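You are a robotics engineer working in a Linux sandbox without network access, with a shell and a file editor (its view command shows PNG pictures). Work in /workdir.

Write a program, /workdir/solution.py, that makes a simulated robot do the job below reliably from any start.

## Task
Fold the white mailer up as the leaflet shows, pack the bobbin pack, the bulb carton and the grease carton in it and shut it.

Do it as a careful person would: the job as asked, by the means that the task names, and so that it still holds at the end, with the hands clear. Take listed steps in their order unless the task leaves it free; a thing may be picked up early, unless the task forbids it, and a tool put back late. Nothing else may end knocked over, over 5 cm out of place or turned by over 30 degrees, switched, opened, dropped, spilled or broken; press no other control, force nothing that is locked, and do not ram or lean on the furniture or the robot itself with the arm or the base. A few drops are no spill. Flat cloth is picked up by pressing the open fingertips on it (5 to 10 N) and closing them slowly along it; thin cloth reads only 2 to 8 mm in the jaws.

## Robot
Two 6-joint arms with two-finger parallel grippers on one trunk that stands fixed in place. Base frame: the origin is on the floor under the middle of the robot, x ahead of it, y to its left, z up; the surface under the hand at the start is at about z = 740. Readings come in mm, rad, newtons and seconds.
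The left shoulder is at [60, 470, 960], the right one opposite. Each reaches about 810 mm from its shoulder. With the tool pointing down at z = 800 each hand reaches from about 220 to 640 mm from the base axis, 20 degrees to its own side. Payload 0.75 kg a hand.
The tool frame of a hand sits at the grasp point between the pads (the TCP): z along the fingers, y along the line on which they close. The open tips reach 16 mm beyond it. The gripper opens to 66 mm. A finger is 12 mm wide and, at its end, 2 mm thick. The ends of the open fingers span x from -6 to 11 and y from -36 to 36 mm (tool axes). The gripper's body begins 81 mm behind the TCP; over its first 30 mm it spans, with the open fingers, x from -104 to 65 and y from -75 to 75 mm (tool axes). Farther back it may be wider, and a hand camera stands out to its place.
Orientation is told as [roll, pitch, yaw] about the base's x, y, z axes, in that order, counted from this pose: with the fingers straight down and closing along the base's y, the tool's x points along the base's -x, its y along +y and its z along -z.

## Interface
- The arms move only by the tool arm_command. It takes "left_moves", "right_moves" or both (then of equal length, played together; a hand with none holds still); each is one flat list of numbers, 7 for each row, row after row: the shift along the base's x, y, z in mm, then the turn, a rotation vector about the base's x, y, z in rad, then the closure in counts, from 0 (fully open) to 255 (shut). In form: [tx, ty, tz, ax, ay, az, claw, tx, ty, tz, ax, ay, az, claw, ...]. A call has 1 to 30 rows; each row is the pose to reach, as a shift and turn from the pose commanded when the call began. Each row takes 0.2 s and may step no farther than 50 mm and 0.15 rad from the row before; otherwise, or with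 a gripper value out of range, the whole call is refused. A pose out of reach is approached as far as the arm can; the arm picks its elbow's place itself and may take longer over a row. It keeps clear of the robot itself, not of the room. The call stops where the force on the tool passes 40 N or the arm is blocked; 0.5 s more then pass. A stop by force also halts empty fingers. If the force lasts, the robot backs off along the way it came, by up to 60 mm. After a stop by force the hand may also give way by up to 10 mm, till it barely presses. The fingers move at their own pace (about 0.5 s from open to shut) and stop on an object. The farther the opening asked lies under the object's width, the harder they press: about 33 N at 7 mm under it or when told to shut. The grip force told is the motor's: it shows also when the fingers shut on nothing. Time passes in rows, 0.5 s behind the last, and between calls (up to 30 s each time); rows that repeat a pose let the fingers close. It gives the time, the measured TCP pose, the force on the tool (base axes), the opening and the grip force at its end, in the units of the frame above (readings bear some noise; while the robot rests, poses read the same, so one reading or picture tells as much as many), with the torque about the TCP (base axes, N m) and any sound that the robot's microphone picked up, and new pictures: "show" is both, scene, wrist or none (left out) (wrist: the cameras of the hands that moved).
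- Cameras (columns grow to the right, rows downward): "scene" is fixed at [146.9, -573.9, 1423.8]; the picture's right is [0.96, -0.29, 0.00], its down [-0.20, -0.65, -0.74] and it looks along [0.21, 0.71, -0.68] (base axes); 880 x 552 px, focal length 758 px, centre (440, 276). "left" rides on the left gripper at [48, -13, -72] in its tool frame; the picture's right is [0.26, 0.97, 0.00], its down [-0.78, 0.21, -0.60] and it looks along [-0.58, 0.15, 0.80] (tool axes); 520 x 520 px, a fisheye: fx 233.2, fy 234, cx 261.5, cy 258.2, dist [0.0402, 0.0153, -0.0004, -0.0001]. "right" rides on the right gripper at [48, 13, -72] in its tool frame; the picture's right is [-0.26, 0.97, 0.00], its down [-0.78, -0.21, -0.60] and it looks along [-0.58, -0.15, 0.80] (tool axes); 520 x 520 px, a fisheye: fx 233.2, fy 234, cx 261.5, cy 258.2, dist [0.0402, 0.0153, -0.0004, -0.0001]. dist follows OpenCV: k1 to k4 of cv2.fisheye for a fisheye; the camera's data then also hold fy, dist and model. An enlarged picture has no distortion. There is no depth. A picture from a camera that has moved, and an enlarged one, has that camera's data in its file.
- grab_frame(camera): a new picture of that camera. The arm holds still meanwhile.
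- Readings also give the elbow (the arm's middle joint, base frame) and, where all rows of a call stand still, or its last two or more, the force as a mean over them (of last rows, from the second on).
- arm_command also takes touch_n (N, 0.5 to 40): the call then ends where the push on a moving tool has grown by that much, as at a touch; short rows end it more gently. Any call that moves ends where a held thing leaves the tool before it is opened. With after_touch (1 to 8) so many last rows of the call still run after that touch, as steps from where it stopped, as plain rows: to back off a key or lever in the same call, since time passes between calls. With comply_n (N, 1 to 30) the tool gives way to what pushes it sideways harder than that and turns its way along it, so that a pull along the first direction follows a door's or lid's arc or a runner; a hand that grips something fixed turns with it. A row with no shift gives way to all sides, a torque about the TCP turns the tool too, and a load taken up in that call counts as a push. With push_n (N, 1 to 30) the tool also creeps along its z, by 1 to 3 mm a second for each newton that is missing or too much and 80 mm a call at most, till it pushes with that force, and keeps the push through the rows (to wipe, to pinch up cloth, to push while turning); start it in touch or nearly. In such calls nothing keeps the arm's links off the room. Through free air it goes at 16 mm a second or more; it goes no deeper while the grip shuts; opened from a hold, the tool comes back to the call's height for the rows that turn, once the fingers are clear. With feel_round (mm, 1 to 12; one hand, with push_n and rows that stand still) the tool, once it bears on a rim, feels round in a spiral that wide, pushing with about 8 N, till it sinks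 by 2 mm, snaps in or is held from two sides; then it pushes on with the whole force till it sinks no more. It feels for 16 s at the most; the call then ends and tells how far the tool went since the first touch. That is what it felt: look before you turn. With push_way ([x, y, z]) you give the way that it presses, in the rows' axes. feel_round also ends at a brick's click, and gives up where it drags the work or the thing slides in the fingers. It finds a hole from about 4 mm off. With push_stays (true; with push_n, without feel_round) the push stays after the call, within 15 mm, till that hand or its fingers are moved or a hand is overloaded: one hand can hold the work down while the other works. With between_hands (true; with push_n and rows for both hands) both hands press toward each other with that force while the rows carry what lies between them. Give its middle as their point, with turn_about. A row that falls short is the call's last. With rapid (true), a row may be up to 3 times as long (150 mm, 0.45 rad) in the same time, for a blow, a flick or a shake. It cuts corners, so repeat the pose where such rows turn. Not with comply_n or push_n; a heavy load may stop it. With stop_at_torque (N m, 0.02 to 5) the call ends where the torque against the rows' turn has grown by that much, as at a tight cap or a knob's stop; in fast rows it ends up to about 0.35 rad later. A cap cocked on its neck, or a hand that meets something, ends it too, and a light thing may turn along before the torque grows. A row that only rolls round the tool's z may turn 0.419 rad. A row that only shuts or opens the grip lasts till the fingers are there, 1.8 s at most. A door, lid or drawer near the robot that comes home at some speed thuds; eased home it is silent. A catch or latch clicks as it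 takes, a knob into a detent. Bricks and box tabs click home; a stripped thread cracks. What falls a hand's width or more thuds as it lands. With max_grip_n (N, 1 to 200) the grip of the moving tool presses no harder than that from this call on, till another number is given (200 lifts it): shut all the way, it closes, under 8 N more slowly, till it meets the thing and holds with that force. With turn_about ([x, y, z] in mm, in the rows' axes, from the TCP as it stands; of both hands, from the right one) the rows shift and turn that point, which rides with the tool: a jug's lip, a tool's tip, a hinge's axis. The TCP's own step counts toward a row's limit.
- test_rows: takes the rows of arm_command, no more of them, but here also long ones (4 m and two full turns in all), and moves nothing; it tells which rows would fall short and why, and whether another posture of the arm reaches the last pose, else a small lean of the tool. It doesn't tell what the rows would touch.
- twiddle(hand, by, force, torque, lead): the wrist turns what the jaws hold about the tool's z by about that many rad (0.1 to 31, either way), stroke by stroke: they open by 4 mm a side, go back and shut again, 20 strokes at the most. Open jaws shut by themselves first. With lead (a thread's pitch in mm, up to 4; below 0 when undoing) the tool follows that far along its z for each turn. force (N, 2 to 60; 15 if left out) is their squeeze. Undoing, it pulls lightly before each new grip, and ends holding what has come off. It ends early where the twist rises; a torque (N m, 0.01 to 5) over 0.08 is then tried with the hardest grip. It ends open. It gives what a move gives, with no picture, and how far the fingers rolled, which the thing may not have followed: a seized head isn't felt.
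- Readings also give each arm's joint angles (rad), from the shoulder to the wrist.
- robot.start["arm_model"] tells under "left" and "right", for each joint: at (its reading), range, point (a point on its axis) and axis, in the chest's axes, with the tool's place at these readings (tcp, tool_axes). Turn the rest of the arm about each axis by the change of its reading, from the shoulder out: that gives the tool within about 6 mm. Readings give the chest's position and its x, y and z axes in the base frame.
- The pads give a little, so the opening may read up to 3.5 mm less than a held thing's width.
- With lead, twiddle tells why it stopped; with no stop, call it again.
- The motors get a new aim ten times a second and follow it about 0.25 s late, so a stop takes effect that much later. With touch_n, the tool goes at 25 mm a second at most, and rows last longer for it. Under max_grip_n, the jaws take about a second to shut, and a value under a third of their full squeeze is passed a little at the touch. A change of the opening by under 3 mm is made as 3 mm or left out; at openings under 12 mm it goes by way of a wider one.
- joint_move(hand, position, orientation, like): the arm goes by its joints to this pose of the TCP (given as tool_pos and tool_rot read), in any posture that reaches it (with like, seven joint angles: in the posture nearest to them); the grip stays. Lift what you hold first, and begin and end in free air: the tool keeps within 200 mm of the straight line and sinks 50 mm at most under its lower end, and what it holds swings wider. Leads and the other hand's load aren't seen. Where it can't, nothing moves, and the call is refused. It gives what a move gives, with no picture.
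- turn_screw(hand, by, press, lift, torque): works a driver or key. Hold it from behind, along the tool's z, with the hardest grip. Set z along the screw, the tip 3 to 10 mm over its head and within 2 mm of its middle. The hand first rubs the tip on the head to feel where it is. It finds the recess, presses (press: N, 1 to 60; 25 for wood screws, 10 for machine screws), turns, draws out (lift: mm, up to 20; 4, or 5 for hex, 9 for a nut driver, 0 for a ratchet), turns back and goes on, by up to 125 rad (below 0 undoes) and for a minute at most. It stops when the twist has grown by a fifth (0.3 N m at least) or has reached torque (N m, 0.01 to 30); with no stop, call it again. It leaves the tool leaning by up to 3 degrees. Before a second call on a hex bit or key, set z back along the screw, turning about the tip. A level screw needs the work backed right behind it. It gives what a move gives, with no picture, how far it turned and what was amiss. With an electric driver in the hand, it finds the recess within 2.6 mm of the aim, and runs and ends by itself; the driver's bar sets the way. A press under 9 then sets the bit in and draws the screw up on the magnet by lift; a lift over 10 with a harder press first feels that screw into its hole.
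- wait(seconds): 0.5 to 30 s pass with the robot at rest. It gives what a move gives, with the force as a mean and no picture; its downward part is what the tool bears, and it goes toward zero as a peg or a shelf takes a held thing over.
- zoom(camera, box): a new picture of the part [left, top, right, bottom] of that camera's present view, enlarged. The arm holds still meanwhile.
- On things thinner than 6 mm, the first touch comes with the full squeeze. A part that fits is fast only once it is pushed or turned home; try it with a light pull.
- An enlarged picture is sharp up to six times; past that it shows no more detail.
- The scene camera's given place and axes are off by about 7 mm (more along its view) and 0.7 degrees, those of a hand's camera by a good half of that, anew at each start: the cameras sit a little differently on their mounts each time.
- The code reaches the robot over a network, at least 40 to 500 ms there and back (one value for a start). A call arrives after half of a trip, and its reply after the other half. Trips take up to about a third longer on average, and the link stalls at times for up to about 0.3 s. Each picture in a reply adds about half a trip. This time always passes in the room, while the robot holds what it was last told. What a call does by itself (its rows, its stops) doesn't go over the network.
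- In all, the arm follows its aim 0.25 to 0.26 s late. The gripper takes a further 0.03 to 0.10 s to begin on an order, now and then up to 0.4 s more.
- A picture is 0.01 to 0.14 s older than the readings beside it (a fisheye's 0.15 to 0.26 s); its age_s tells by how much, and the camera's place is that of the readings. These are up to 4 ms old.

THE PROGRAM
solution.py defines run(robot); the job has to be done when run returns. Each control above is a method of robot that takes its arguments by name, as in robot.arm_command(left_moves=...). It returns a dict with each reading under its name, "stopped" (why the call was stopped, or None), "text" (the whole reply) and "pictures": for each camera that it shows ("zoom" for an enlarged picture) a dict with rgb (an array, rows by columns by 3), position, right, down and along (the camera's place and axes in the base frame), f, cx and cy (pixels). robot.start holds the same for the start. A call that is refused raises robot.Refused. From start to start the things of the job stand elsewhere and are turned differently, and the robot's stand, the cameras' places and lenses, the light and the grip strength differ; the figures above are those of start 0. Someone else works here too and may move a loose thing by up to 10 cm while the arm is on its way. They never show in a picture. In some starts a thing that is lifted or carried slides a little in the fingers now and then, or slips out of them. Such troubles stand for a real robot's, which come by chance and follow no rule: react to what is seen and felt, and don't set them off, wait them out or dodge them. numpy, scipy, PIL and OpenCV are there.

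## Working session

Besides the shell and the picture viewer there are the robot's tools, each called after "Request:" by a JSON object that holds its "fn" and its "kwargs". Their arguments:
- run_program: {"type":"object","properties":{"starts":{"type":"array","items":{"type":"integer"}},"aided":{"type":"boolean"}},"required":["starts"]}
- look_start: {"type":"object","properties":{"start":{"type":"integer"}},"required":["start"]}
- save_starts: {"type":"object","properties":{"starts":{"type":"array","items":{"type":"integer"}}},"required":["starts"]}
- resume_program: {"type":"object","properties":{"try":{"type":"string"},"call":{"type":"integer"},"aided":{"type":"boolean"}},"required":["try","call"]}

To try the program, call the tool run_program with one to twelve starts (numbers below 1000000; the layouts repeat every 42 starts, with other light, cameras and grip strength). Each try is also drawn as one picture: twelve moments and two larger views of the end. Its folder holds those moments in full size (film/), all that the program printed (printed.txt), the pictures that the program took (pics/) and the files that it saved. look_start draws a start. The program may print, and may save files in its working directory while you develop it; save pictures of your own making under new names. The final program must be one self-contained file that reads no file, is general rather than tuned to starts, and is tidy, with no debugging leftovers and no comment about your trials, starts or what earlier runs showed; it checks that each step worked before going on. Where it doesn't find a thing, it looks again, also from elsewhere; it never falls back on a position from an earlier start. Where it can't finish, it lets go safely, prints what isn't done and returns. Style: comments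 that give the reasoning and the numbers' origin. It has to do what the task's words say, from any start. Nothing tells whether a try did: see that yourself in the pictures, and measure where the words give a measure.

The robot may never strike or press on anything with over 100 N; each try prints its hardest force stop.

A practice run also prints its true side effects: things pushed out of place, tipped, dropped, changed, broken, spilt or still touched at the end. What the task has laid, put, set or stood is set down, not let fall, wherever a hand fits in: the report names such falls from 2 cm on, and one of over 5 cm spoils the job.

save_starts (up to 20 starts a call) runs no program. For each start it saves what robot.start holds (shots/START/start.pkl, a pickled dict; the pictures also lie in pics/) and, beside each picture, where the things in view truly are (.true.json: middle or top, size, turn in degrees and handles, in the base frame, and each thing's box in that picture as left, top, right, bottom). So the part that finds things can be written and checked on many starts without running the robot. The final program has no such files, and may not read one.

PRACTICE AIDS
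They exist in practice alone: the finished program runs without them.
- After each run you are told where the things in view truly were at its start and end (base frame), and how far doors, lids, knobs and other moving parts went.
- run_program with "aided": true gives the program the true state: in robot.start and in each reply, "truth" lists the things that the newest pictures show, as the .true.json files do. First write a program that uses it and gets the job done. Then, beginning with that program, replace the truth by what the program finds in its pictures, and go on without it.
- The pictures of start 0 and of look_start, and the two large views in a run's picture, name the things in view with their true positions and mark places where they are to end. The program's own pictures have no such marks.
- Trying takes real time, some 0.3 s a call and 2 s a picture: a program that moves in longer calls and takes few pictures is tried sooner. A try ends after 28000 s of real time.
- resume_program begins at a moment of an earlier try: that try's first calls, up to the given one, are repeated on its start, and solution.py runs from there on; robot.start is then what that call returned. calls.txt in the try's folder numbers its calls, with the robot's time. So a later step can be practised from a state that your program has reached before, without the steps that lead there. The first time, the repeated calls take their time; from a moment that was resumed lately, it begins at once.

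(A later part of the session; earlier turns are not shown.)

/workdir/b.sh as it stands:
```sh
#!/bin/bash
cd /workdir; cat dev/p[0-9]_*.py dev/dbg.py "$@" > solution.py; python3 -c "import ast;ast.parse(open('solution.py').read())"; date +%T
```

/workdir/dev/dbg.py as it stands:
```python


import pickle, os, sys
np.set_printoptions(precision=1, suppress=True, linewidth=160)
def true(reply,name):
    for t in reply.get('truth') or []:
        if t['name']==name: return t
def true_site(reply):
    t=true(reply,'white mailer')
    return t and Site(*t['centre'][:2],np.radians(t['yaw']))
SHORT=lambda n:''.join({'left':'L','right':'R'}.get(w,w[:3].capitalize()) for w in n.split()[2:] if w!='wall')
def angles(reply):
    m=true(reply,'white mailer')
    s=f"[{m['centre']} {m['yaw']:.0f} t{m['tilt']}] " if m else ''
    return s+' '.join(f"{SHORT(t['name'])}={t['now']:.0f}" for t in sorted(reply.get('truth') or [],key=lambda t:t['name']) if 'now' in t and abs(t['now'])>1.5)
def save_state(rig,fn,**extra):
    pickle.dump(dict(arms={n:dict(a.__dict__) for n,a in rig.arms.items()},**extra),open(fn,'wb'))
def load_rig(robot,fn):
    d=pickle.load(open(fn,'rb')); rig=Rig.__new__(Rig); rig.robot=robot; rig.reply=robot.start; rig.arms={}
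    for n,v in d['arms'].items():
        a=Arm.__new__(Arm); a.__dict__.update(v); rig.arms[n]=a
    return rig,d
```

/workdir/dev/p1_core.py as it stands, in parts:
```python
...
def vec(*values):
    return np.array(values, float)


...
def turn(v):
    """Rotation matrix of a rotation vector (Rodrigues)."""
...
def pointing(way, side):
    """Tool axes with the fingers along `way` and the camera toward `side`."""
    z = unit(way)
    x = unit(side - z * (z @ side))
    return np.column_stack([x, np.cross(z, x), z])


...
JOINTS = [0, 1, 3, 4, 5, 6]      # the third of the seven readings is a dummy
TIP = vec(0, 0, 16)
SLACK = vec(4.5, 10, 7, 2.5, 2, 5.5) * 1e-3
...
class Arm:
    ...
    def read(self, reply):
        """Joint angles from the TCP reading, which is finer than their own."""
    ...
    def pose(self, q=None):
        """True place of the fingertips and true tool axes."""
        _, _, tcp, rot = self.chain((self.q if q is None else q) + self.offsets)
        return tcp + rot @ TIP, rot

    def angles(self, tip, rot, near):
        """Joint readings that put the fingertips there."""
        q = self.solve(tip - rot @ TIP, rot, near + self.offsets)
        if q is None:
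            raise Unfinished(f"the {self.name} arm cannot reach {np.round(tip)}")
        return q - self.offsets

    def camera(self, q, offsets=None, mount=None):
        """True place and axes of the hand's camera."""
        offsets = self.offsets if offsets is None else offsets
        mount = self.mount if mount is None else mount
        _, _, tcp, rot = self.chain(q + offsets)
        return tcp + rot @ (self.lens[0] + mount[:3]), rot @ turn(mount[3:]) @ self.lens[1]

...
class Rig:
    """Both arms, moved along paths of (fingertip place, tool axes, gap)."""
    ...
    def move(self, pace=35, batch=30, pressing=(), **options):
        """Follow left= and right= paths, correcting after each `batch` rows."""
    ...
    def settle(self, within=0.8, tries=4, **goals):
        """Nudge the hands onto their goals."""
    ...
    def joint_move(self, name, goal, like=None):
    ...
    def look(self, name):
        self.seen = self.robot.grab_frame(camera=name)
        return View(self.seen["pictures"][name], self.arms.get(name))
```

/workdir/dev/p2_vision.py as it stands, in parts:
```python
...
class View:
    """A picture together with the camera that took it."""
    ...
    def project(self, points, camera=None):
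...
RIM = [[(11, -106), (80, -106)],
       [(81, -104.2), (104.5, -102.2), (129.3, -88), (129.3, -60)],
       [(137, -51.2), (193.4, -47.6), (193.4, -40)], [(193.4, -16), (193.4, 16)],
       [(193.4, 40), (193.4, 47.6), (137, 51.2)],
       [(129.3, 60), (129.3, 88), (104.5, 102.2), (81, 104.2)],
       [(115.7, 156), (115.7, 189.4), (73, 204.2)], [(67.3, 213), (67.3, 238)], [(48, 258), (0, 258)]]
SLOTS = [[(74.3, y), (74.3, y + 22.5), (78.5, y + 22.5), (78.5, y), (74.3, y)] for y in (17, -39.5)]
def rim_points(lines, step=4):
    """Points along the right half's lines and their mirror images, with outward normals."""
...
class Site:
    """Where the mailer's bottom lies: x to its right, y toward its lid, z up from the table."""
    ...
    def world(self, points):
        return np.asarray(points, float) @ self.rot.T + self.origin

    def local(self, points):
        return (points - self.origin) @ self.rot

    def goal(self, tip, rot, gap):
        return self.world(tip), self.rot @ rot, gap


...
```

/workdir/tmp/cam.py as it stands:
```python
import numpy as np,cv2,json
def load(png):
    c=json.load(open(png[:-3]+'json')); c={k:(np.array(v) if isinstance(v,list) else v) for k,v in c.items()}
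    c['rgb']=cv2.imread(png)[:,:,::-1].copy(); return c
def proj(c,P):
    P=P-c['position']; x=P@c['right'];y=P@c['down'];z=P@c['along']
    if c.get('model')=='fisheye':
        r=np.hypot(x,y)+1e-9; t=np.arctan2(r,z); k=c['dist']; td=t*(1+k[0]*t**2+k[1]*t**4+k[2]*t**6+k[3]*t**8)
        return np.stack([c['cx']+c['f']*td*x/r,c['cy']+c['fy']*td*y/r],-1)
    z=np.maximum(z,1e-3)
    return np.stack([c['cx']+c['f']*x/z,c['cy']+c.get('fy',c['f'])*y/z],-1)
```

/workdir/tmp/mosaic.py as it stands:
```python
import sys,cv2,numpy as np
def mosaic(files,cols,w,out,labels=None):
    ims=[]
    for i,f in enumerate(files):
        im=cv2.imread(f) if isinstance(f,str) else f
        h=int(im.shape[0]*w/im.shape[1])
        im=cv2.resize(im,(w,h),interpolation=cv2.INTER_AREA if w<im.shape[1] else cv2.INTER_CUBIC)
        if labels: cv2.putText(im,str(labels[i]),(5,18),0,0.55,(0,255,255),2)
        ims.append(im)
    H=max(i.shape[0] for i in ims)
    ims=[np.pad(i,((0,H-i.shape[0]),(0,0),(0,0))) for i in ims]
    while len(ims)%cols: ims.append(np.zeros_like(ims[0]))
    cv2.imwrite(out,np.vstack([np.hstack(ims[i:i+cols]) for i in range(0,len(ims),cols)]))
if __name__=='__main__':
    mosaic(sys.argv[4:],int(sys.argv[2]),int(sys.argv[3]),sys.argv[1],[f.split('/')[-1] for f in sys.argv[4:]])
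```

Request:
{"fn": "resume_program", "kwargs": {"try": "011_start39", "call": 30, "aided": true}}

```text
start 39: the program ran to its end; ended at 83 s after 27 calls; force stops 0; side effects: none; picture: runs/012_start39/film.png
truly, at the start (base frame, mm): white mailer middle [320.0, 115.0, 741.0], turned -90.0 degrees; bobbin pack middle [511.0, -94.0, 748.0], turned -104.0 degrees; white mailer inside top [324.0, 115.0, 743.0], turned -90.0 degrees; bulb carton middle [423.0, -125.0, 753.0], turned 169.0 degrees; grease carton middle [324.0, -195.0, 750.0], turned -52.0 degrees; white mailer left back ear middle [399.0, 219.0, 741.0], turned to 0.0 degrees (shut 90.0, open 0.0); white mailer back wall middle [400.0, 115.0, 741.0], turned to -0.0 degrees (shut 90.0, open 0.0); white mailer left outer wall middle [319.0, 225.0, 741.0], turned to -0.0 degrees (shut 90.0, open 0.0); white mailer left lid wing middle [480.0, 207.0, 741.0], turned to 0.0 degrees (shut 90.0, open 0.0); white mailer left wall top middle [319.0, 255.0, 741.0], turned to 0.0 degrees (shut 90.0, open 0.0); white mailer lid middle [479.0, 115.0, 741.0], turned to -0.0 degrees (shut 90.0, open 0.0); white mailer left inner wall middle [319.0, 284.0, 741.0], turned to 0.0 degrees (shut 90.0, open 0.0); white mailer left front ear middle [240.0, 218.0, 741.0], turned to -0.0 degrees (shut 90.0, open 0.0); white mailer front wall middle [239.0, 115.0, 741.0], turned to -0.0 degrees (shut 90.0, open 0.0); white mailer right back ear middle [399.0, 12.0, 741.0], turned to 0.0 degrees (shut 90.0, open 0.0); white mailer right lid wing middle [480.0, 24.0, 741.0], turned to 0.0 degrees (shut 90.0, open 0.0)
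truly, at the end (base frame, mm): white mailer middle [319.0, 115.0, 742.0], turned -90.0 degrees; bobbin pack middle [511.0, -94.0, 748.0], turned -104.0 degrees; white mailer inside top [323.0, 115.0, 743.0], turned -90.0 degrees; bulb carton middle [423.0, -125.0, 753.0], turned 169.0 degrees; grease carton middle [324.0, -195.0, 750.0], turned -52.0 degrees; white mailer back wall middle [399.0, 116.0, 741.0], turned to -0.0 degrees (shut 90.0, open 0.0); white mailer right back ear middle [398.0, 12.0, 742.0], turned to 0.0 degrees (shut 90.0, open 0.0); white mailer lid middle [478.0, 116.0, 742.0], turned to 0.0 degrees (shut 90.0, open 0.0); white mailer right wall top middle [319.0, -24.0, 742.0], turned to -0.0 degrees (shut 90.0, open 0.0); white mailer right outer wall middle [319.0, 5.0, 742.0], turned to 0.0 degrees (shut 90.0, open 0.0); white mailer right inner wall middle [319.0, -54.0, 742.0], turned to -0.0 degrees (shut 90.0, open 0.0); white mailer left back ear middle [398.0, 219.0, 742.0], turned to 0.0 degrees (shut 90.0, open 0.0); white mailer right lid wing middle [479.0, 25.0, 742.0], turned to 0.0 degrees (shut 90.0, open 0.0); white mailer left lid wing middle [479.0, 207.0, 742.0], turned to 0.0 degrees (shut 90.0, open 0.0); white mailer left outer wall middle [318.0, 225.0, 742.0], turned to 0.0 degrees (shut 90.0, open 0.0); white mailer left wall top middle [318.0, 255.0, 742.0], turned to -0.0 degrees (shut 90.0, open 0.0)
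truly, parts that move: white mailer left back ear turns from 90 (shut) to 0 (open) degrees: 0 at the start, 0 to 0 on the way, 0 at the end; white mailer back wall turns from 90 (shut) to 0 (open) degrees: -0 at the start, -0 to -0 on the way, -0 at the end; white mailer left outer wall turns from 90 (shut) to 0 (open) degrees: -0 at the start, -0 to -0 on the way, 0 at the end; white mailer left lid wing turns from 90 (shut) to 0 (open) degrees: 0 at the start, 0 to 0 on the way, 0 at the end; white mailer left wall top turns from 90 (shut) to 0 (open) degrees: 0 at the start, 0 to 0 on the way, -0 at the end; white mailer lid turns from 90 (shut) to 0 (open) degrees: -0 at the start, -0 to -0 on the way, 0 at the end; white mailer left inner wall turns from 90 (shut) to 0 (open) degrees: 0 at the start, 0 to 0 on the way, 0 at the end; white mailer left front ear turns from 90 (shut) to 0 (open) degrees: -0 at the start, -0 to -0 on the way, -0 at the end
touch [-8.  81.7  1.6] [-2.3  2.1  0.6] [[320.0, 115.0, 742.0] -90 t0] 
press [-9.2 80.7  1.8] [-6.9  6.   4. ] [[319.0, 115.0, 742.0] -90 t0] 
touch [135.5  75.3   0.2] [3.4 1.9 1.6] [[319.0, 115.0, 742.0] -90 t0] 
in [135.7  75.1   0.3] [-1.6 -3.5  0.3] [[319.0, 115.0, 741.0] -90 t0] 
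in [130.8  69.8   0.7] [-3.5 -4.3  1. ] [[319.0, 115.0, 741.0] -90 t0] 
in [130.8  75.1   3.6] [-7.5 -7.8  3.6] [[319.0, 115.0, 742.0] -90 t0] 
in [129.6  76.5   0.9] [-7.6 -8.4  4.7] [[319.0, 115.0, 742.0] -90 t0] 
3 [128.1  75.6   0.4] [ 3.6  3.2 -4.3] [[319.0, 115.0, 742.0] -90 t0] 
6 [128.4  74.    1.2] [ 3.4  2.6 -5.8] [[319.0, 115.0, 742.0] -90 t0] 
10 [124.9  74.2  10.2] [ 1.   1.5 -4.7] [[319.0, 115.0, 742.0] -90 t0] 
15 [123.9  75.6  13.8] [ 1.4  0.4 -6.1] [[319.0, 115.0, 742.0] -90 t0] 
20 [122.2  74.7  15.2] [-2.  -2.6 -5. ] [[319.0, 115.0, 742.0] -90 t0] 
30 [117.4  74.2  19.8] [-0.3 -1.6 -6.2] [[319.0, 115.0, 742.0] -90 t0] 
45 [108.6  76.8  29.9] [-2.4 -1.7 -4.6] [[319.0, 115.0, 742.0] -90 t0] 
back [116.2  74.5  15.4] [1.5 1.8 3.3] [[319.0, 115.0, 742.0] -90 t0] 
70 [94.2 75.5 36.4] [-4.1 -7.1  2.5] [[319.0, 115.0, 742.0] -90 t0] 
back [118.   74.9  11.6] [1.1 3.  3.2] [[319.0, 115.0, 742.0] -90 t0] 
90 [80.8 75.6 40.2] [-7.6 -9.7  3.1] [[319.0, 115.0, 742.0] -90 t0] 
back [117.4  74.7  11.2] [1.5 2.9 3. ] [[319.0, 115.0, 742.0] -90 t0]
```

```bash
cd /workdir/runs/012_start39/pics; ls *.png; python3 /workdir/tmp/mosaic.py /workdir/tmp/m.png 3 620 $(ls *right.png | tail -4) $(ls *scene.png | tail -2)
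```

```text
038_right.png
046_right.png
051_right.png
052_scene.png
060_right.png
069_right.png
070_scene.png
```

View /workdir/tmp/m.png

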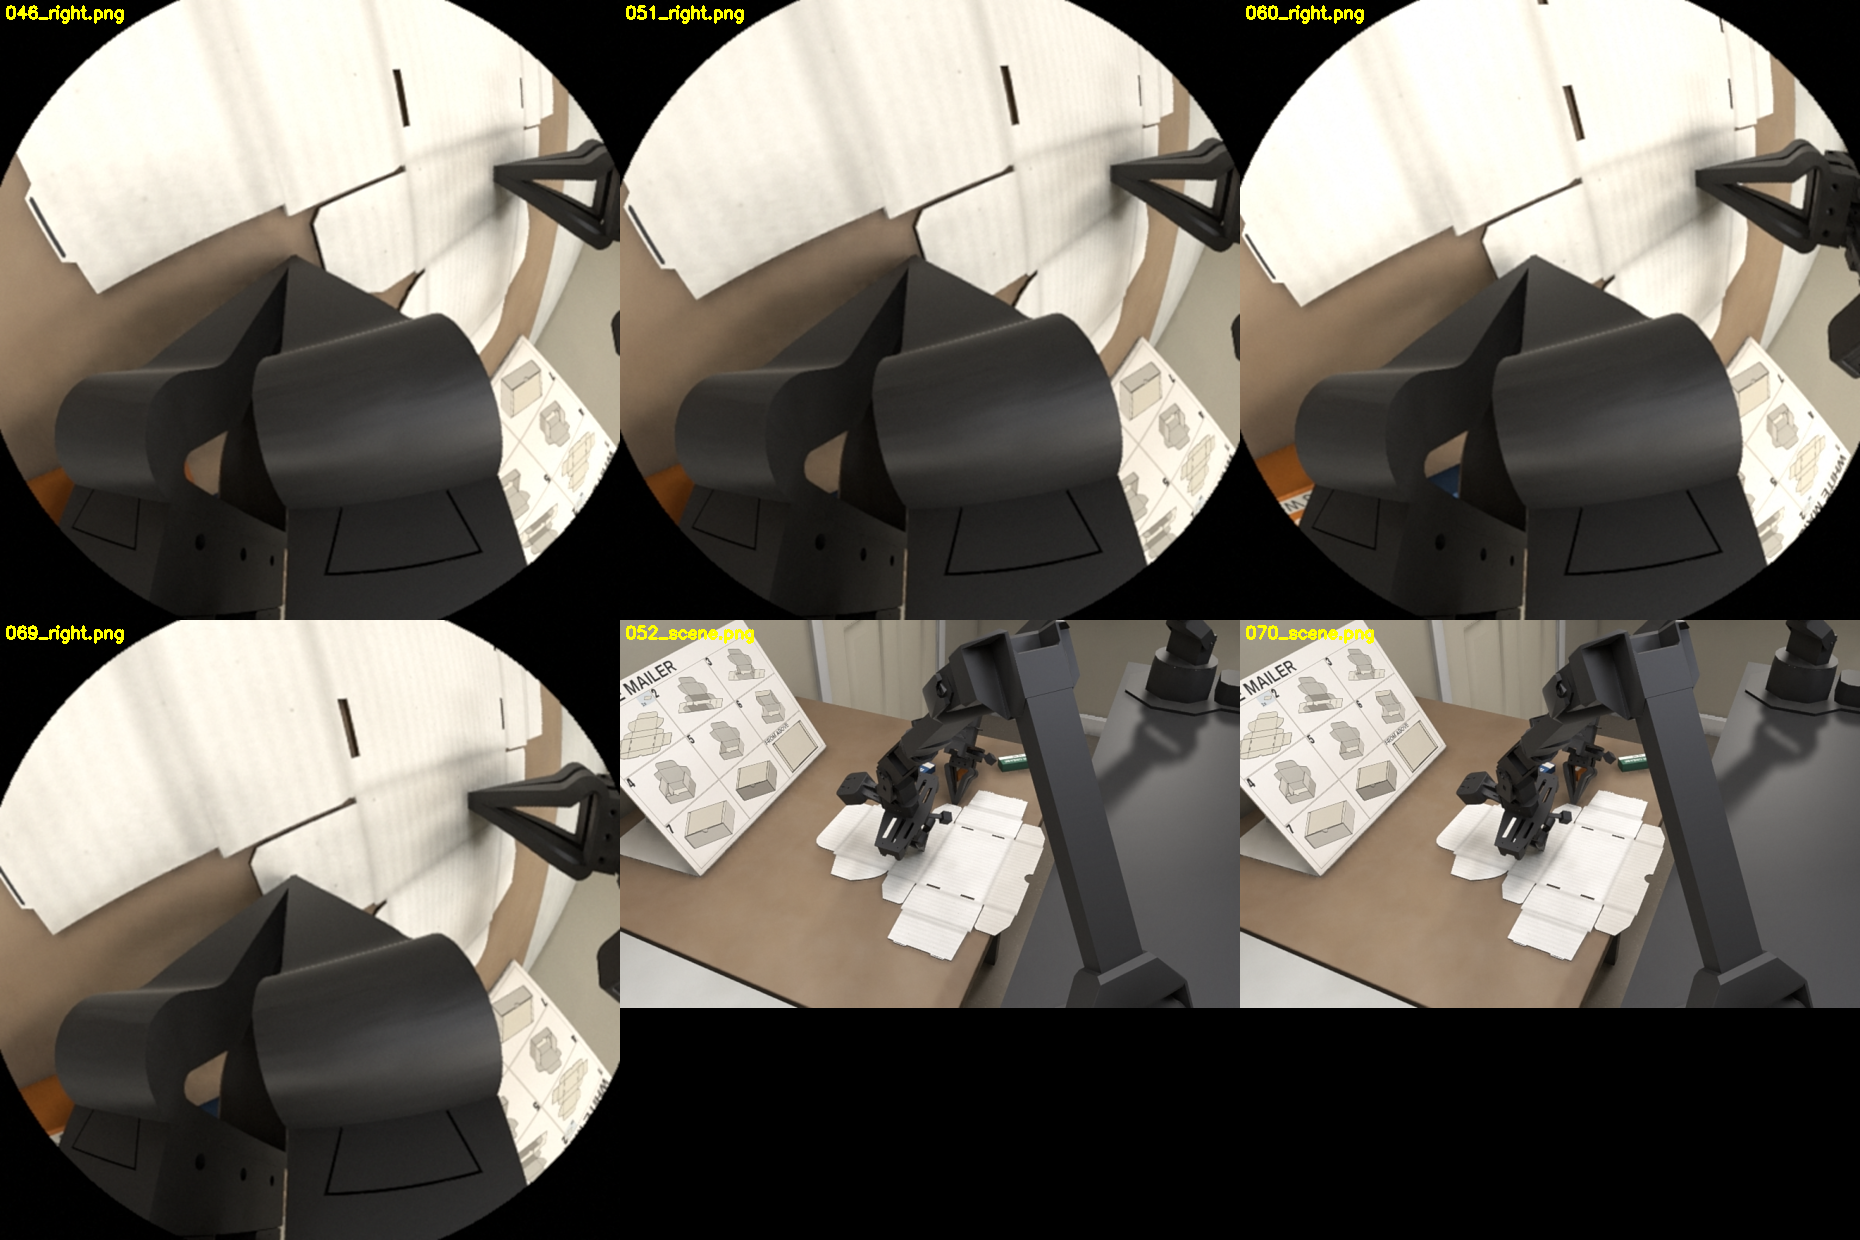

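```bash
cd /workdir; cat > tmp/lib.py <<'E'
import sys,glob,json,pickle
sys.path.insert(0,'/workdir/tmp')
src=''.join(open(f).read() for f in sorted(glob.glob('/workdir/dev/p[0-9]_*.py')))+open('/workdir/dev/dbg.py').read()
exec(compile(src,'lib','exec'))
from mosaic import mosaic
from cam import load as loadpic
class Fake:
    def __init__(s,n): s.start=pickle.load(open(f'/workdir/shots/{n}/start.pkl','rb'))
def dots(im,uv,col,sc=1,r=1):
    for u in uv:
        if np.isfinite(u).all() and np.abs(u).max()<5000: cv2.circle(im,(int((u[0]+.5)*sc*16-8),int((u[1]+.5)*sc*16-8)),r*16,col,-1,cv2.LINE_AA,4)
def big(v,sc=3): return cv2.resize(v.picture['rgb'][:,:,::-1],None,fx=sc,fy=sc,interpolation=cv2.INTER_CUBIC)
E
cat > tmp/a.py <<'E'
from lib import *
rig,d=load_rig(Fake(39),'/workdir/dev/st39.pkl'); site=Site(*d['site'])
V=pickle.load(open('/workdir/runs/011_start39/views.pkl','rb'))
for h,q,pic,(P,px,ac) in V:
    a=rig.arms[h]; a.q=q; v=View(pic,a); c=v.camera()
    f=lambda x:((v.project(site.world(P),(c[0]+x[:3],turn(x[3:])@c[1]))-px)*ac).sum(1)
    s=least_squares(f,np.zeros(6)); print(h,len(P),f(np.zeros(6)).std().round(2),s.fun.std().round(2),s.x[:3],np.degrees(s.x[3:]).round(2).tolist())
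ims=[]
def tips(v,sc,gap):
    im=big(v,sc); p,R=v.arm.pose(v.q)
    dots(im,v.project(site.world(rim_points(RIM+SLOTS,2)[0])),(0,180,0),sc)
    for s in(1,-1):
        dots(im,v.project(np.array([p+R@[x,s*gap/2,0] for x in range(-6,7,2)])),(0,0,255),sc)
    return im
a=rig.arms['right']; a.q=V[6][1]
v=View(loadpic('/workdir/runs/012_start39/pics/051_right.png'),a); print(site.local(a.pose(v.q)[0])); ims.append(tips(v,4,0)[500:1100,600:1500])
for k in(0,6):
    h,q,pic,_=V[k]; a=rig.arms[h]; a.q=q; ims.append(tips(View(pic,a),4,66)[600:1200,600:1500])
a=rig.arms['left']; a.q=V[0][1]
v=View(loadpic(sorted(glob.glob('/workdir/runs/011_start39/pics/*left.png'))[-1]),a); ims.append(tips(v,4,0)[500:1100,600:1500])
mosaic(ims,2,900,'/workdir/tmp/m.png')
E
cd tmp; python3 a.py
```

```text
left 222 0.55 0.26 [0.8 1.6 1.4] [-0.24, 0.17, -0.15]
left 187 0.55 0.21 [1.2 0.1 0.3] [-0.26, 0.29, 0.19]
left 197 0.62 0.24 [-1.3  1.6  0.2] [-0.23, -0.25, 0.35]
left 174 0.56 0.23 [0.8 1.  0. ] [-0.2, 0.25, -0.26]
left 121 0.63 0.2 [-1.3  1.1  0.3] [-0.23, -0.2, -0.55]
left 145 0.6 0.21 [-1.   0.3 -0.9] [0.02, 0.01, -0.43]
right 212 0.7 0.22 [ 0.3 -3.  -0.5] [0.46, 0.13, 0.14]
right 219 0.5 0.2 [ 1.2 -0.1 -0.8] [0.34, 0.19, 0.06]
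right 265 0.55 0.31 [-1.4 -1.1 -0.4] [0.18, -0.29, -0.04]
right 211 0.36 0.24 [ 0.4 -0.8 -0.1] [0.25, 0.11, 0.05]
right 77 0.9 0.27 [ 2.3 -3.3 -0.9] [1.23, 0.52, 0.0]
right 103 0.57 0.31 [ 0.1 -2.3 -0.6] [0.63, 0.12, 0.29]
[129.6  76.6   1. ]
```

View /workdir/tmp/m.png

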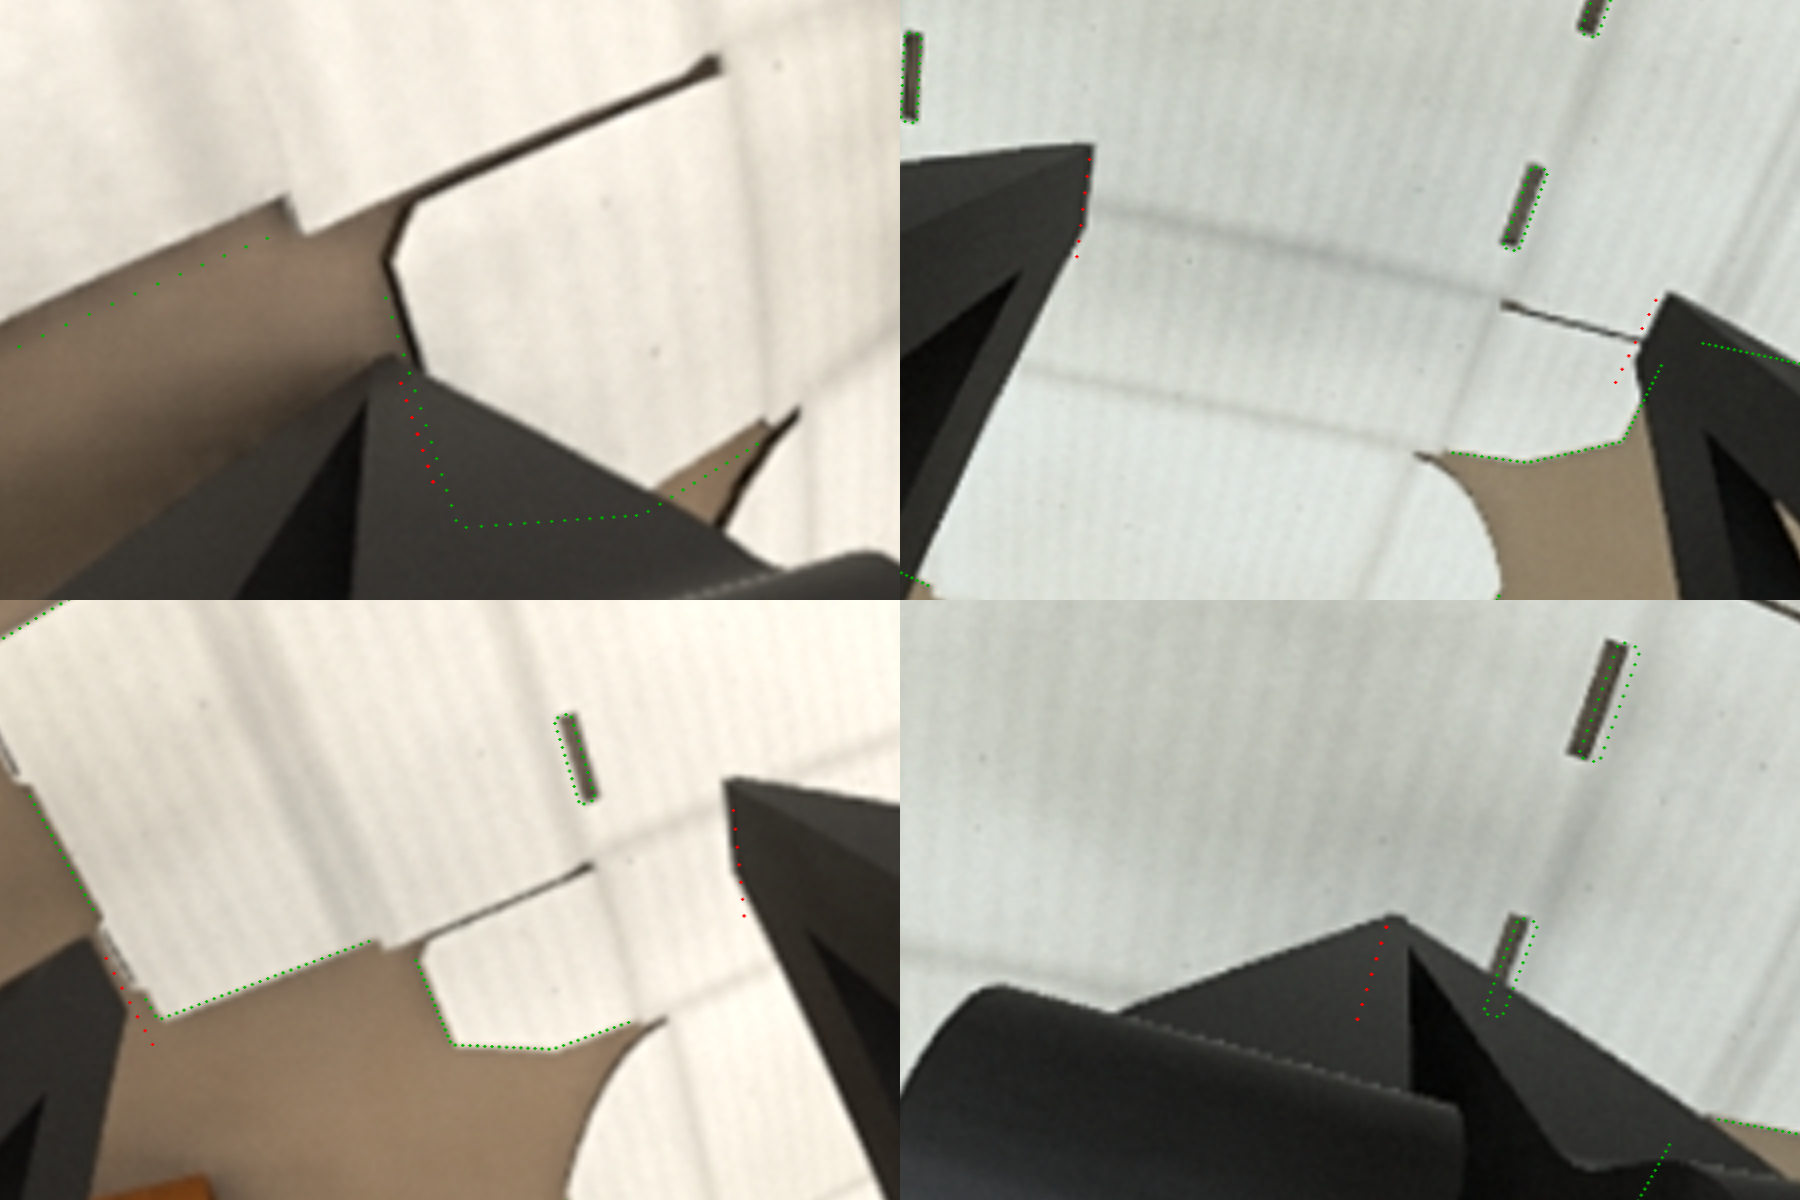

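```bash
cd /workdir; sed -i 's/^TIP = vec(0, 0, 16)/TIP = vec(2.3, 0, 16)/' dev/p1_core.py; cat > dev/e6.py <<'E'
def run(robot):
    rig,d=load_rig(robot,'/workdir/dev/st39.pkl'); site=Site(319.6,115.2,np.radians(-89.8)); L,R=rig.arms['left'],rig.arms['right']
    def rep(tag,h='right'):
        a=rig.arms[h]; print(tag,site.local(a.pose()[0]),a.force,angles(rig.reply))
    RL=pointing(vec(.3,0,-1),-Y)
    rig.move(left=site.goal([-10,80,20],RL,0))
    rig.move(left=site.goal([-10,80,-10],RL,0),pace=4,touch_n=3); rep('touch','left')
    p=site.local(L.pose()[0]); rig.move(left=site.goal(p-[0,0,3],RL,0),pressing=['left']); rep('press','left')
    RR=pointing(vec(-1,0,-1),-Y)
    rig.move(right=[site.goal([150,75,60],RR,0),site.goal([140,75,15],RR,0)])
    rig.move(right=site.goal([140,75,-10],RR,0),pace=4,touch_n=2); rep('touch')
    z0=site.local(R.pose()[0])[2]; rig.look('right'); P=['right']
    for x in (134,130,127,124):
        rig.move(right=site.goal([x,75,z0-1],RR,0),pace=2,pressing=P); rep('in')
    rig.look('right')
    def at(a,r): 
        a=np.radians(a); return site.goal([80+r*np.cos(a),75,z0+r*np.sin(a)],RR,0)
    for a in (3,6,10,15,20,30):
        rig.move(right=at(a,44-a*.2),pace=2,pressing=P); rep(a)
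    rig.look('right')
    for top in (45,70,90):
        rig.move(right=[at(a,38) for a in range(30,top+1,5)],pace=5); rep(top)
        rig.move(right=[at(a,38) for a in range(top,14,-5)],pace=5); rep('back')
    rig.look('right')
E
./b.sh dev/e6.py
```

```text
23:04:43
```

Request:
{"fn": "resume_program", "kwargs": {"try": "011_start39", "call": 30, "aided": true}}

```text
start 39: the program ran to its end; ended at 83 s after 25 calls; force stops 0; side effects: none; picture: runs/013_start39/film.png
truly, at the start (base frame, mm): white mailer middle [320.0, 115.0, 741.0], turned -90.0 degrees; bobbin pack middle [511.0, -94.0, 748.0], turned -104.0 degrees; white mailer inside top [324.0, 115.0, 743.0], turned -90.0 degrees; bulb carton middle [423.0, -125.0, 753.0], turned 169.0 degrees; grease carton middle [324.0, -195.0, 750.0], turned -52.0 degrees; white mailer left back ear middle [399.0, 219.0, 741.0], turned to 0.0 degrees (shut 90.0, open 0.0); white mailer back wall middle [400.0, 115.0, 741.0], turned to -0.0 degrees (shut 90.0, open 0.0); white mailer left outer wall middle [319.0, 225.0, 741.0], turned to -0.0 degrees (shut 90.0, open 0.0); white mailer left lid wing middle [480.0, 207.0, 741.0], turned to 0.0 degrees (shut 90.0, open 0.0); white mailer left wall top middle [319.0, 255.0, 741.0], turned to 0.0 degrees (shut 90.0, open 0.0); white mailer lid middle [479.0, 115.0, 741.0], turned to -0.0 degrees (shut 90.0, open 0.0); white mailer left inner wall middle [319.0, 284.0, 741.0], turned to 0.0 degrees (shut 90.0, open 0.0); white mailer left front ear middle [240.0, 218.0, 741.0], turned to -0.0 degrees (shut 90.0, open 0.0); white mailer front wall middle [239.0, 115.0, 741.0], turned to -0.0 degrees (shut 90.0, open 0.0); white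 mailer right back ear middle [399.0, 12.0, 741.0], turned to 0.0 degrees (shut 90.0, open 0.0); white mailer right lid wing middle [480.0, 24.0, 741.0], turned to 0.0 degrees (shut 90.0, open 0.0)
truly, at the end (base frame, mm): white mailer middle [320.0, 115.0, 741.0], turned -90.0 degrees; bobbin pack middle [511.0, -94.0, 748.0], turned -104.0 degrees; white mailer inside top [324.0, 115.0, 743.0], turned -90.0 degrees; bulb carton middle [424.0, -123.0, 753.0], turned 169.0 degrees; grease carton middle [324.0, -195.0, 750.0], turned -52.0 degrees; white mailer back wall middle [400.0, 115.0, 741.0], turned to -0.0 degrees (shut 90.0, open 0.0); white mailer right back ear middle [399.0, 12.0, 741.0], turned to 0.0 degrees (shut 90.0, open 0.0); white mailer lid middle [479.0, 115.0, 741.0], turned to -0.0 degrees (shut 90.0, open 0.0); white mailer right wall top middle [320.0, -25.0, 741.0], turned to 0.0 degrees (shut 90.0, open 0.0); white mailer right outer wall middle [320.0, 5.0, 741.0], turned to -0.0 degrees (shut 90.0, open 0.0); white mailer left back ear middle [399.0, 219.0, 741.0], turned to 0.0 degrees (shut 90.0, open 0.0); white mailer right inner wall middle [320.0, -54.0, 741.0], turned to 0.0 degrees (shut 90.0, open 0.0); white mailer right lid wing middle [480.0, 24.0, 741.0], turned to 0.0 degrees (shut 90.0, open 0.0); white mailer left lid wing middle [480.0, 207.0, 741.0], turned to 0.0 degrees (shut 90.0, open 0.0); white mailer left outer wall middle [319.0, 225.0, 741.0], turned to -0.0 degrees (shut 90.0, open 0.0); white mailer left wall top middle [319.0, 255.0, 741.0], turned to 0.0 degrees (shut 90.0, open 0.0)
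truly, parts that move: white mailer left back ear turns from 90 (shut) to 0 (open) degrees: 0 at the start, 0 to 0 on the way, 0 at the end; white mailer back wall turns from 90 (shut) to 0 (open) degrees: -0 at the start, -0 to -0 on the way, -0 at the end; white mailer left outer wall turns from 90 (shut) to 0 (open) degrees: -0 at the start, -0 to -0 on the way, -0 at the end; white mailer left lid wing turns from 90 (shut) to 0 (open) degrees: 0 at the start, 0 to 0 on the way, 0 at the end; white mailer left wall top turns from 90 (shut) to 0 (open) degrees: 0 at the start, 0 to 0 on the way, 0 at the end; white mailer lid turns from 90 (shut) to 0 (open) degrees: -0 at the start, -0 to -0 on the way, -0 at the end; white mailer left inner wall turns from 90 (shut) to 0 (open) degrees: 0 at the start, 0 to 0 on the way, 0 at the end; white mailer left front ear turns from 90 (shut) to 0 (open) degrees: -0 at the start, -0 to -0 on the way, -0 at the end
touch [-11.2  78.5   8. ] [-1.6  1.2 -2.2] [[320.0, 115.0, 741.0] -90 t0] 
press [-11.5  80.2   6.7] [ 4.4 -2.7 -0.6] [[320.0, 115.0, 741.0] -90 t0] 
touch [139.1  74.3  14.8] [-0.2  0.1  2. ] [[320.0, 115.0, 741.0] -90 t0] 
in [132.4  70.   15.9] [-6.2 -6.8  4.2] [[320.0, 115.0, 741.0] -90 t0] 
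in [129.2  69.7  16.3] [-6.4 -7.   3.9] [[320.0, 115.0, 741.0] -90 t0] 
in [126.5  71.   16. ] [-7.  -7.4  4.5] [[320.0, 115.0, 741.0] -90 t0] 
in [122.8  70.4  16.9] [-6.8 -7.3  4.3] [[320.0, 115.0, 741.0] -90 t0] 
3 [123.1  70.4  16.5] [-1.7 -2.6 -5.3] [[320.0, 115.0, 741.0] -90 t0] 
6 [122.   70.2  17.8] [-1.5 -1.9 -6.1] [[320.0, 115.0, 741.0] -90 t0] 
10 [120.7  70.2  20.7] [-1.4 -2.4 -5.5] [[320.0, 115.0, 741.0] -90 t0] 
15 [119.   69.4  24.1] [-0.5 -2.2 -5.3] [[320.0, 115.0, 741.0] -90 t0] 
20 [117.1  69.9  26.8] [-1.7 -0.5 -4.9] [[320.0, 115.0, 741.0] -90 t0] 
30 [111.8  69.7  32.5] [-1.4 -2.3 -5.1] [[320.0, 115.0, 741.0] -90 t0] 
45 [105.7  69.6  40.1] [-0.4 -2.1 -6.3] [[320.0, 115.0, 741.0] -90 t0] 
back [114.7  75.8  29.5] [2.  2.9 2.8] [[320.0, 115.0, 741.0] -90 t0] 
70 [94.4 73.8 49.1] [-6.4 -7.6  2.9] [[320.0, 115.0, 741.0] -90 t0] 
back [115.7  76.3  26.8] [1.7 2.5 2.4] [[320.0, 115.0, 741.0] -90 t0] 
90 [81.4 75.6 52.2] [-6.7 -9.   4. ] [[320.0, 115.0, 741.0] -90 t0] 
back [114.6  74.6  26.3] [2.  2.6 3.6] [[320.0, 115.0, 741.0] -90 t0]
```

```bash
cd /workdir; python3 - <<'E'
s=open('dev/e6.py').read()
s=s.replace("rig.move(left=site.goal([-10,80,-10],RL,0),pace=4,touch_n=3); rep('touch','left')\n    p=site.local(L.pose()[0]); rig.move(left=site.goal(p-[0,0,3],RL,0),pressing=['left'])","rig.move(left=site.goal([-10,80,-3],RL,0),pace=4,pressing=['left'])")
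s=s.replace("rig.move(right=site.goal([140,75,-10],RR,0),pace=4,touch_n=2)","rig.settle(right=site.goal([140,75,8],RR,0)); rig.move(right=site.goal([138,75,-2],RR,0),pace=3,pressing=['right'])")
open('dev/e6.py','w').write(s)
E
./b.sh dev/e6.py
```

```text
23:05:53
```

Request:
{"fn": "resume_program", "kwargs": {"try": "011_start39", "call": 30, "aided": true}}

```text
start 39: the program ran to its end; ended at 86 s after 28 calls; force stops 1, the hardest at 40 N; side effects: parcel back is still touched; picture: runs/014_start39/film.png
truly, at the start (base frame, mm): white mailer middle [320.0, 115.0, 741.0], turned -90.0 degrees; bobbin pack middle [511.0, -94.0, 748.0], turned -104.0 degrees; white mailer inside top [324.0, 115.0, 743.0], turned -90.0 degrees; bulb carton middle [423.0, -125.0, 753.0], turned 169.0 degrees; grease carton middle [324.0, -195.0, 750.0], turned -52.0 degrees; white mailer left back ear middle [399.0, 219.0, 741.0], turned to 0.0 degrees (shut 90.0, open 0.0); white mailer back wall middle [400.0, 115.0, 741.0], turned to -0.0 degrees (shut 90.0, open 0.0); white mailer left outer wall middle [319.0, 225.0, 741.0], turned to -0.0 degrees (shut 90.0, open 0.0); white mailer left lid wing middle [480.0, 207.0, 741.0], turned to 0.0 degrees (shut 90.0, open 0.0); white mailer left wall top middle [319.0, 255.0, 741.0], turned to 0.0 degrees (shut 90.0, open 0.0); white mailer lid middle [479.0, 115.0, 741.0], turned to -0.0 degrees (shut 90.0, open 0.0); white mailer left inner wall middle [319.0, 284.0, 741.0], turned to 0.0 degrees (shut 90.0, open 0.0); white mailer left front ear middle [240.0, 218.0, 741.0], turned to -0.0 degrees (shut 90.0, open 0.0); white mailer front wall middle [239.0, 115.0, 741.0], turned to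 -0.0 degrees (shut 90.0, open 0.0); white mailer right back ear middle [399.0, 12.0, 741.0], turned to 0.0 degrees (shut 90.0, open 0.0); white mailer right lid wing middle [480.0, 24.0, 741.0], turned to 0.0 degrees (shut 90.0, open 0.0)
truly, at the end (base frame, mm): white mailer middle [321.0, 113.0, 741.0], turned -90.0 degrees; bobbin pack middle [511.0, -94.0, 748.0], turned -104.0 degrees; white mailer inside top [325.0, 113.0, 743.0], turned -90.0 degrees; bulb carton middle [425.0, -122.0, 753.0], turned 169.0 degrees; grease carton middle [324.0, -195.0, 750.0], turned -52.0 degrees; white mailer back wall middle [401.0, 113.0, 741.0], turned to -0.0 degrees (shut 90.0, open 0.0); white mailer right back ear middle [400.0, 10.0, 742.0], turned to 0.0 degrees (shut 90.0, open 0.0); white mailer lid middle [480.0, 113.0, 741.0], turned to 0.0 degrees (shut 90.0, open 0.0); white mailer right wall top middle [321.0, -27.0, 741.0], turned to -0.0 degrees (shut 90.0, open 0.0); white mailer right outer wall middle [321.0, 3.0, 741.0], turned to 0.0 degrees (shut 90.0, open 0.0); white mailer left back ear middle [400.0, 217.0, 742.0], turned to 0.0 degrees (shut 90.0, open 0.0); white mailer right inner wall middle [321.0, -56.0, 741.0], turned to 0.0 degrees (shut 90.0, open 0.0); white mailer right lid wing middle [481.0, 22.0, 742.0], turned to 0.0 degrees (shut 90.0, open 0.0); white mailer left lid wing middle [481.0, 204.0, 742.0], turned to 0.0 degrees (shut 90.0, open 0.0); white mailer left outer wall middle [320.0, 223.0, 741.0], turned to 0.0 degrees (shut 90.0, open 0.0); white mailer left wall top middle [320.0, 253.0, 741.0], turned to -0.0 degrees (shut 90.0, open 0.0)
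truly, parts that move: white mailer left back ear turns from 90 (shut) to 0 (open) degrees: 0 at the start, 0 to 0 on the way, 0 at the end; white mailer back wall turns from 90 (shut) to 0 (open) degrees: -0 at the start, -0 to -0 on the way, -0 at the end; white mailer left outer wall turns from 90 (shut) to 0 (open) degrees: -0 at the start, -0 to -0 on the way, 0 at the end; white mailer left lid wing turns from 90 (shut) to 0 (open) degrees: 0 at the start, 0 to 0 on the way, 0 at the end; white mailer left wall top turns from 90 (shut) to 0 (open) degrees: 0 at the start, 0 to 0 on the way, -0 at the end; white mailer lid turns from 90 (shut) to 0 (open) degrees: -0 at the start, -0 to -0 on the way, 0 at the end; white mailer left inner wall turns from 90 (shut) to 0 (open) degrees: 0 at the start, 0 to 0 on the way, 0 at the end; white mailer left front ear turns from 90 (shut) to 0 (open) degrees: -0 at the start, -0 to -0 on the way, -0 at the end
press [-7.6 80.3  1.5] [-5.3  5.3  8.5] [[320.0, 115.0, 742.0] -90 t0] 
touch [135.3  80.1  16.8] [0.9 0.3 3.8] [[321.0, 113.0, 742.0] -90 t0] 
in [135.9  74.3  15.3] [-0.3  0.2 -2.9] [[321.0, 113.0, 742.0] -90 t0] 
in [133.8  75.1  16.4] [-6.7 -6.9  3.5] [[321.0, 113.0, 741.0] -90 t0] 
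in [130.3  74.9  16.3] [-6.5 -7.6  3.9] [[321.0, 113.0, 741.0] -90 t0] 
in [127.8  74.9  16.6] [-6.  -7.2  3.4] [[321.0, 113.0, 741.0] -90 t0] 
3 [127.2  74.2  17.2] [ 1.1  0.  -5.6] [[321.0, 113.0, 741.0] -90 t0] 
6 [126.6  74.7  18.7] [-1.7 -1.1 -4.8] [[321.0, 113.0, 741.0] -90 t0] 
10 [125.8  74.5  21.2] [-1.  -1.8 -6.7] [[321.0, 113.0, 741.0] -90 t0] 
15 [124.8  74.5  25.1] [-0.4 -1.8 -6.3] [[321.0, 113.0, 741.0] -90 t0] 
20 [122.6  73.8  27.6] [-0.8 -2.1 -5.7] [[321.0, 113.0, 741.0] -90 t0] 
30 [117.8  73.6  32.5] [ 0.4 -0.6 -5.6] [[321.0, 113.0, 741.0] -90 t0] 
45 [110.9  73.9  40.9] [-0.7 -1.4 -6.1] [[321.0, 113.0, 741.0] -90 t0] 
back [114.6  76.5  32.3] [1.  2.1 4. ] [[321.0, 113.0, 741.0] -90 t0] 
70 [95.6 74.  49.1] [-6.5 -6.9  2.2] [[321.0, 113.0, 741.0] -90 t0] 
back [115.4  76.4  29.3] [0.6 0.9 4.9] [[321.0, 113.0, 741.0] -90 t0] 
90 [81.3 74.3 53.6] [-7.2 -9.3  3.4] [[321.0, 113.0, 741.0] -90 t0] 
back [114.6  74.5  27.8] [1.1 1.4 3.1] [[321.0, 113.0, 741.0] -90 t0]
```

```bash
cd /workdir; cat > dev/e7.py <<'E'
def run(robot):
    rig=Rig(robot); rig.move(right=(vec(300.,-400,1000),pointing(-Z,-X),66))
    cam=robot.start['pictures']['scene']; z=-cam['right']; p=cam['position']+800*cam['along']+90*z
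    x=cam['along']; R=np.c_[x,np.cross(z,x),z]
    rig.joint_move('left',(p,R,66),like=vec(1.2,.49,2.26,1.41,-1.5,.26))
    out=[]
    for x,c in((cam['along'],66),(cam['along'],0),(cam['down'],0),(-cam['down'],0)):
        R=np.c_[x,np.cross(z,x),z]
        if x@cam['down']<-.5: rig.move(left=(p,np.c_[cam['along'],np.cross(z,cam['along']),z],0))
        rig.move(left=[(p,R,c)]*4)
        out.append((robot.zoom(camera='scene',box=[320,146,600,406])['pictures']['zoom'],rig.arms['left'].pose()))
    pickle.dump(out,open('z.pkl','wb'))
E
./b.sh dev/e7.py
```

```text
23:07:44
```

Request:
{"fn": "run_program", "kwargs": {"starts": [1], "aided": true}}

```text
start 1: the program ran to its end; ended at 23 s after 11 calls; force stops 0; side effects: none; picture: runs/015_start1/film.png
truly, at the start (base frame, mm): white mailer middle [432.0, 214.0, 741.0], turned -96.0 degrees; bobbin pack middle [308.0, -37.0, 748.0], turned -122.0 degrees; white mailer inside top [436.0, 213.0, 743.0], turned -96.0 degrees; bulb carton middle [546.0, -110.0, 753.0], turned 42.0 degrees; grease carton middle [317.0, -123.0, 750.0], turned 116.0 degrees; white mailer right inner wall middle [415.0, 46.0, 741.0], turned to 0.0 degrees (shut 90.0, open 0.0); white mailer right wall top middle [418.0, 75.0, 741.0], turned to 0.0 degrees (shut 90.0, open 0.0); white mailer right front ear middle [343.0, 119.0, 741.0], turned to -0.0 degrees (shut 90.0, open 0.0); white mailer right outer wall middle [421.0, 104.0, 741.0], turned to -0.0 degrees (shut 90.0, open 0.0); white mailer front wall middle [352.0, 222.0, 741.0], turned to 0.0 degrees (shut 90.0, open 0.0); white mailer left front ear middle [364.0, 325.0, 741.0], turned to -0.0 degrees (shut 90.0, open 0.0); white mailer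 left outer wall middle [443.0, 323.0, 741.0], turned to -0.0 degrees (shut 90.0, open 0.0); white mailer right back ear middle [501.0, 103.0, 741.0], turned to 0.0 degrees (shut 90.0, open 0.0); white mailer left wall top middle [446.0, 353.0, 741.0], turned to 0.0 degrees (shut 90.0, open 0.0); white mailer left inner wall middle [449.0, 382.0, 741.0], turned to 0.0 degrees (shut 90.0, open 0.0); white mailer back wall middle [512.0, 206.0, 741.0], turned to -0.0 degrees (shut 90.0, open 0.0)
truly, at the end (base frame, mm): white mailer middle [432.0, 214.0, 741.0], turned -96.0 degrees; bobbin pack middle [308.0, -37.0, 748.0], turned -122.0 degrees; white mailer inside top [436.0, 213.0, 743.0], turned -96.0 degrees; bulb carton middle [546.0, -110.0, 753.0], turned 42.0 degrees; grease carton middle [317.0, -123.0, 750.0], turned 116.0 degrees; white mailer back wall middle [512.0, 206.0, 741.0], turned to -0.0 degrees (shut 90.0, open 0.0); white mailer front wall middle [352.0, 222.0, 741.0], turned to 0.0 degrees (shut 90.0, open 0.0); white mailer left outer wall middle [443.0, 323.0, 741.0], turned to -0.0 degrees (shut 90.0, open 0.0); white mailer left back ear middle [521.0, 309.0, 741.0], turned to 0.0 degrees (shut 90.0, open 0.0); white mailer left front ear middle [364.0, 325.0, 741.0], turned to -0.0 degrees (shut 90.0, open 0.0); white mailer left wall top middle [446.0, 353.0, 741.0], turned to 0.0 degrees (shut 90.0, open 0.0); white mailer right outer wall middle [421.0, 104.0, 741.0], turned to -0.0 degrees (shut 90.0, open 0.0); white mailer right back ear middle [501.0, 103.0, 741.0], turned to 0.0 degrees (shut 90.0, open 0.0); white mailer right front ear middle [343.0, 119.0, 741.0], turned to -0.0 degrees (shut 90.0, open 0.0); white mailer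 left inner wall middle [449.0, 382.0, 741.0], turned to 0.0 degrees (shut 90.0, open 0.0); white mailer lid middle [591.0, 198.0, 741.0], turned to -0.0 degrees (shut 90.0, open 0.0)
truly, parts that move: white mailer right inner wall turns from 90 (shut) to 0 (open) degrees: 0 at the start, 0 to 0 on the way, 0 at the end; white mailer right wall top turns from 90 (shut) to 0 (open) degrees: 0 at the start, 0 to 0 on the way, 0 at the end; white mailer right front ear turns from 90 (shut) to 0 (open) degrees: -0 at the start, -0 to -0 on the way, -0 at the end; white mailer right outer wall turns from 90 (shut) to 0 (open) degrees: -0 at the start, -0 to -0 on the way, -0 at the end; white mailer front wall turns from 90 (shut) to 0 (open) degrees: 0 at the start, 0 to 0 on the way, 0 at the end; white mailer left front ear turns from 90 (shut) to 0 (open) degrees: -0 at the start, -0 to -0 on the way, -0 at the end; white mailer left outer wall turns from 90 (shut) to 0 (open) degrees: -0 at the start, -0 to -0 on the way, -0 at the end; white mailer right back ear turns from 90 (shut) to 0 (open) degrees: 0 at the start, 0 to 0 on the way, 0 at the end
```

```bash
cd /workdir/tmp; cat > a.py <<'E'
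from lib import *
out=pickle.load(open(sorted(glob.glob('/workdir/runs/*/z.pkl'))[-1],'rb')); ims=[]
for k,(pic,(p,R)) in enumerate(out):
    v=View(pic); U,W=np.meshgrid(np.arange(-250,20,1/3.4),np.arange(125,-125,-1/3.4)); ax=R[:,1] if k<2 else R[:,0]
    uv=v.project(p+U[...,None]*R[:,2]+W[...,None]*ax).astype('f4')
    im=cv2.remap(pic['rgb'][:,:,::-1],uv[...,0],uv[...,1],cv2.INTER_CUBIC); im=(255*(im/255)**.55).astype('u1')
    for u in range(-240,1,20):
        cv2.line(im,(int((u+250)*3.4),0),(int((u+250)*3.4),900),(0,0,255) if u%100==0 else (200,160,0),1); cv2.putText(im,str(u),(int((u+250)*3.4),12),0,.45,(0,0,255),1)
    for w in range(-120,121,20):
        cv2.line(im,(0,int((125-w)*3.4)),(950,int((125-w)*3.4)),(0,0,255) if w==0 else (200,160,0),1); cv2.putText(im,str(w),(0,int((125-w)*3.4)),0,.45,(0,0,255),1)
    ims.append(im)
mosaic(ims,2,ims[0].shape[1],'/workdir/tmp/m.png')
E
python3 a.py
```

```text
(no output)
```

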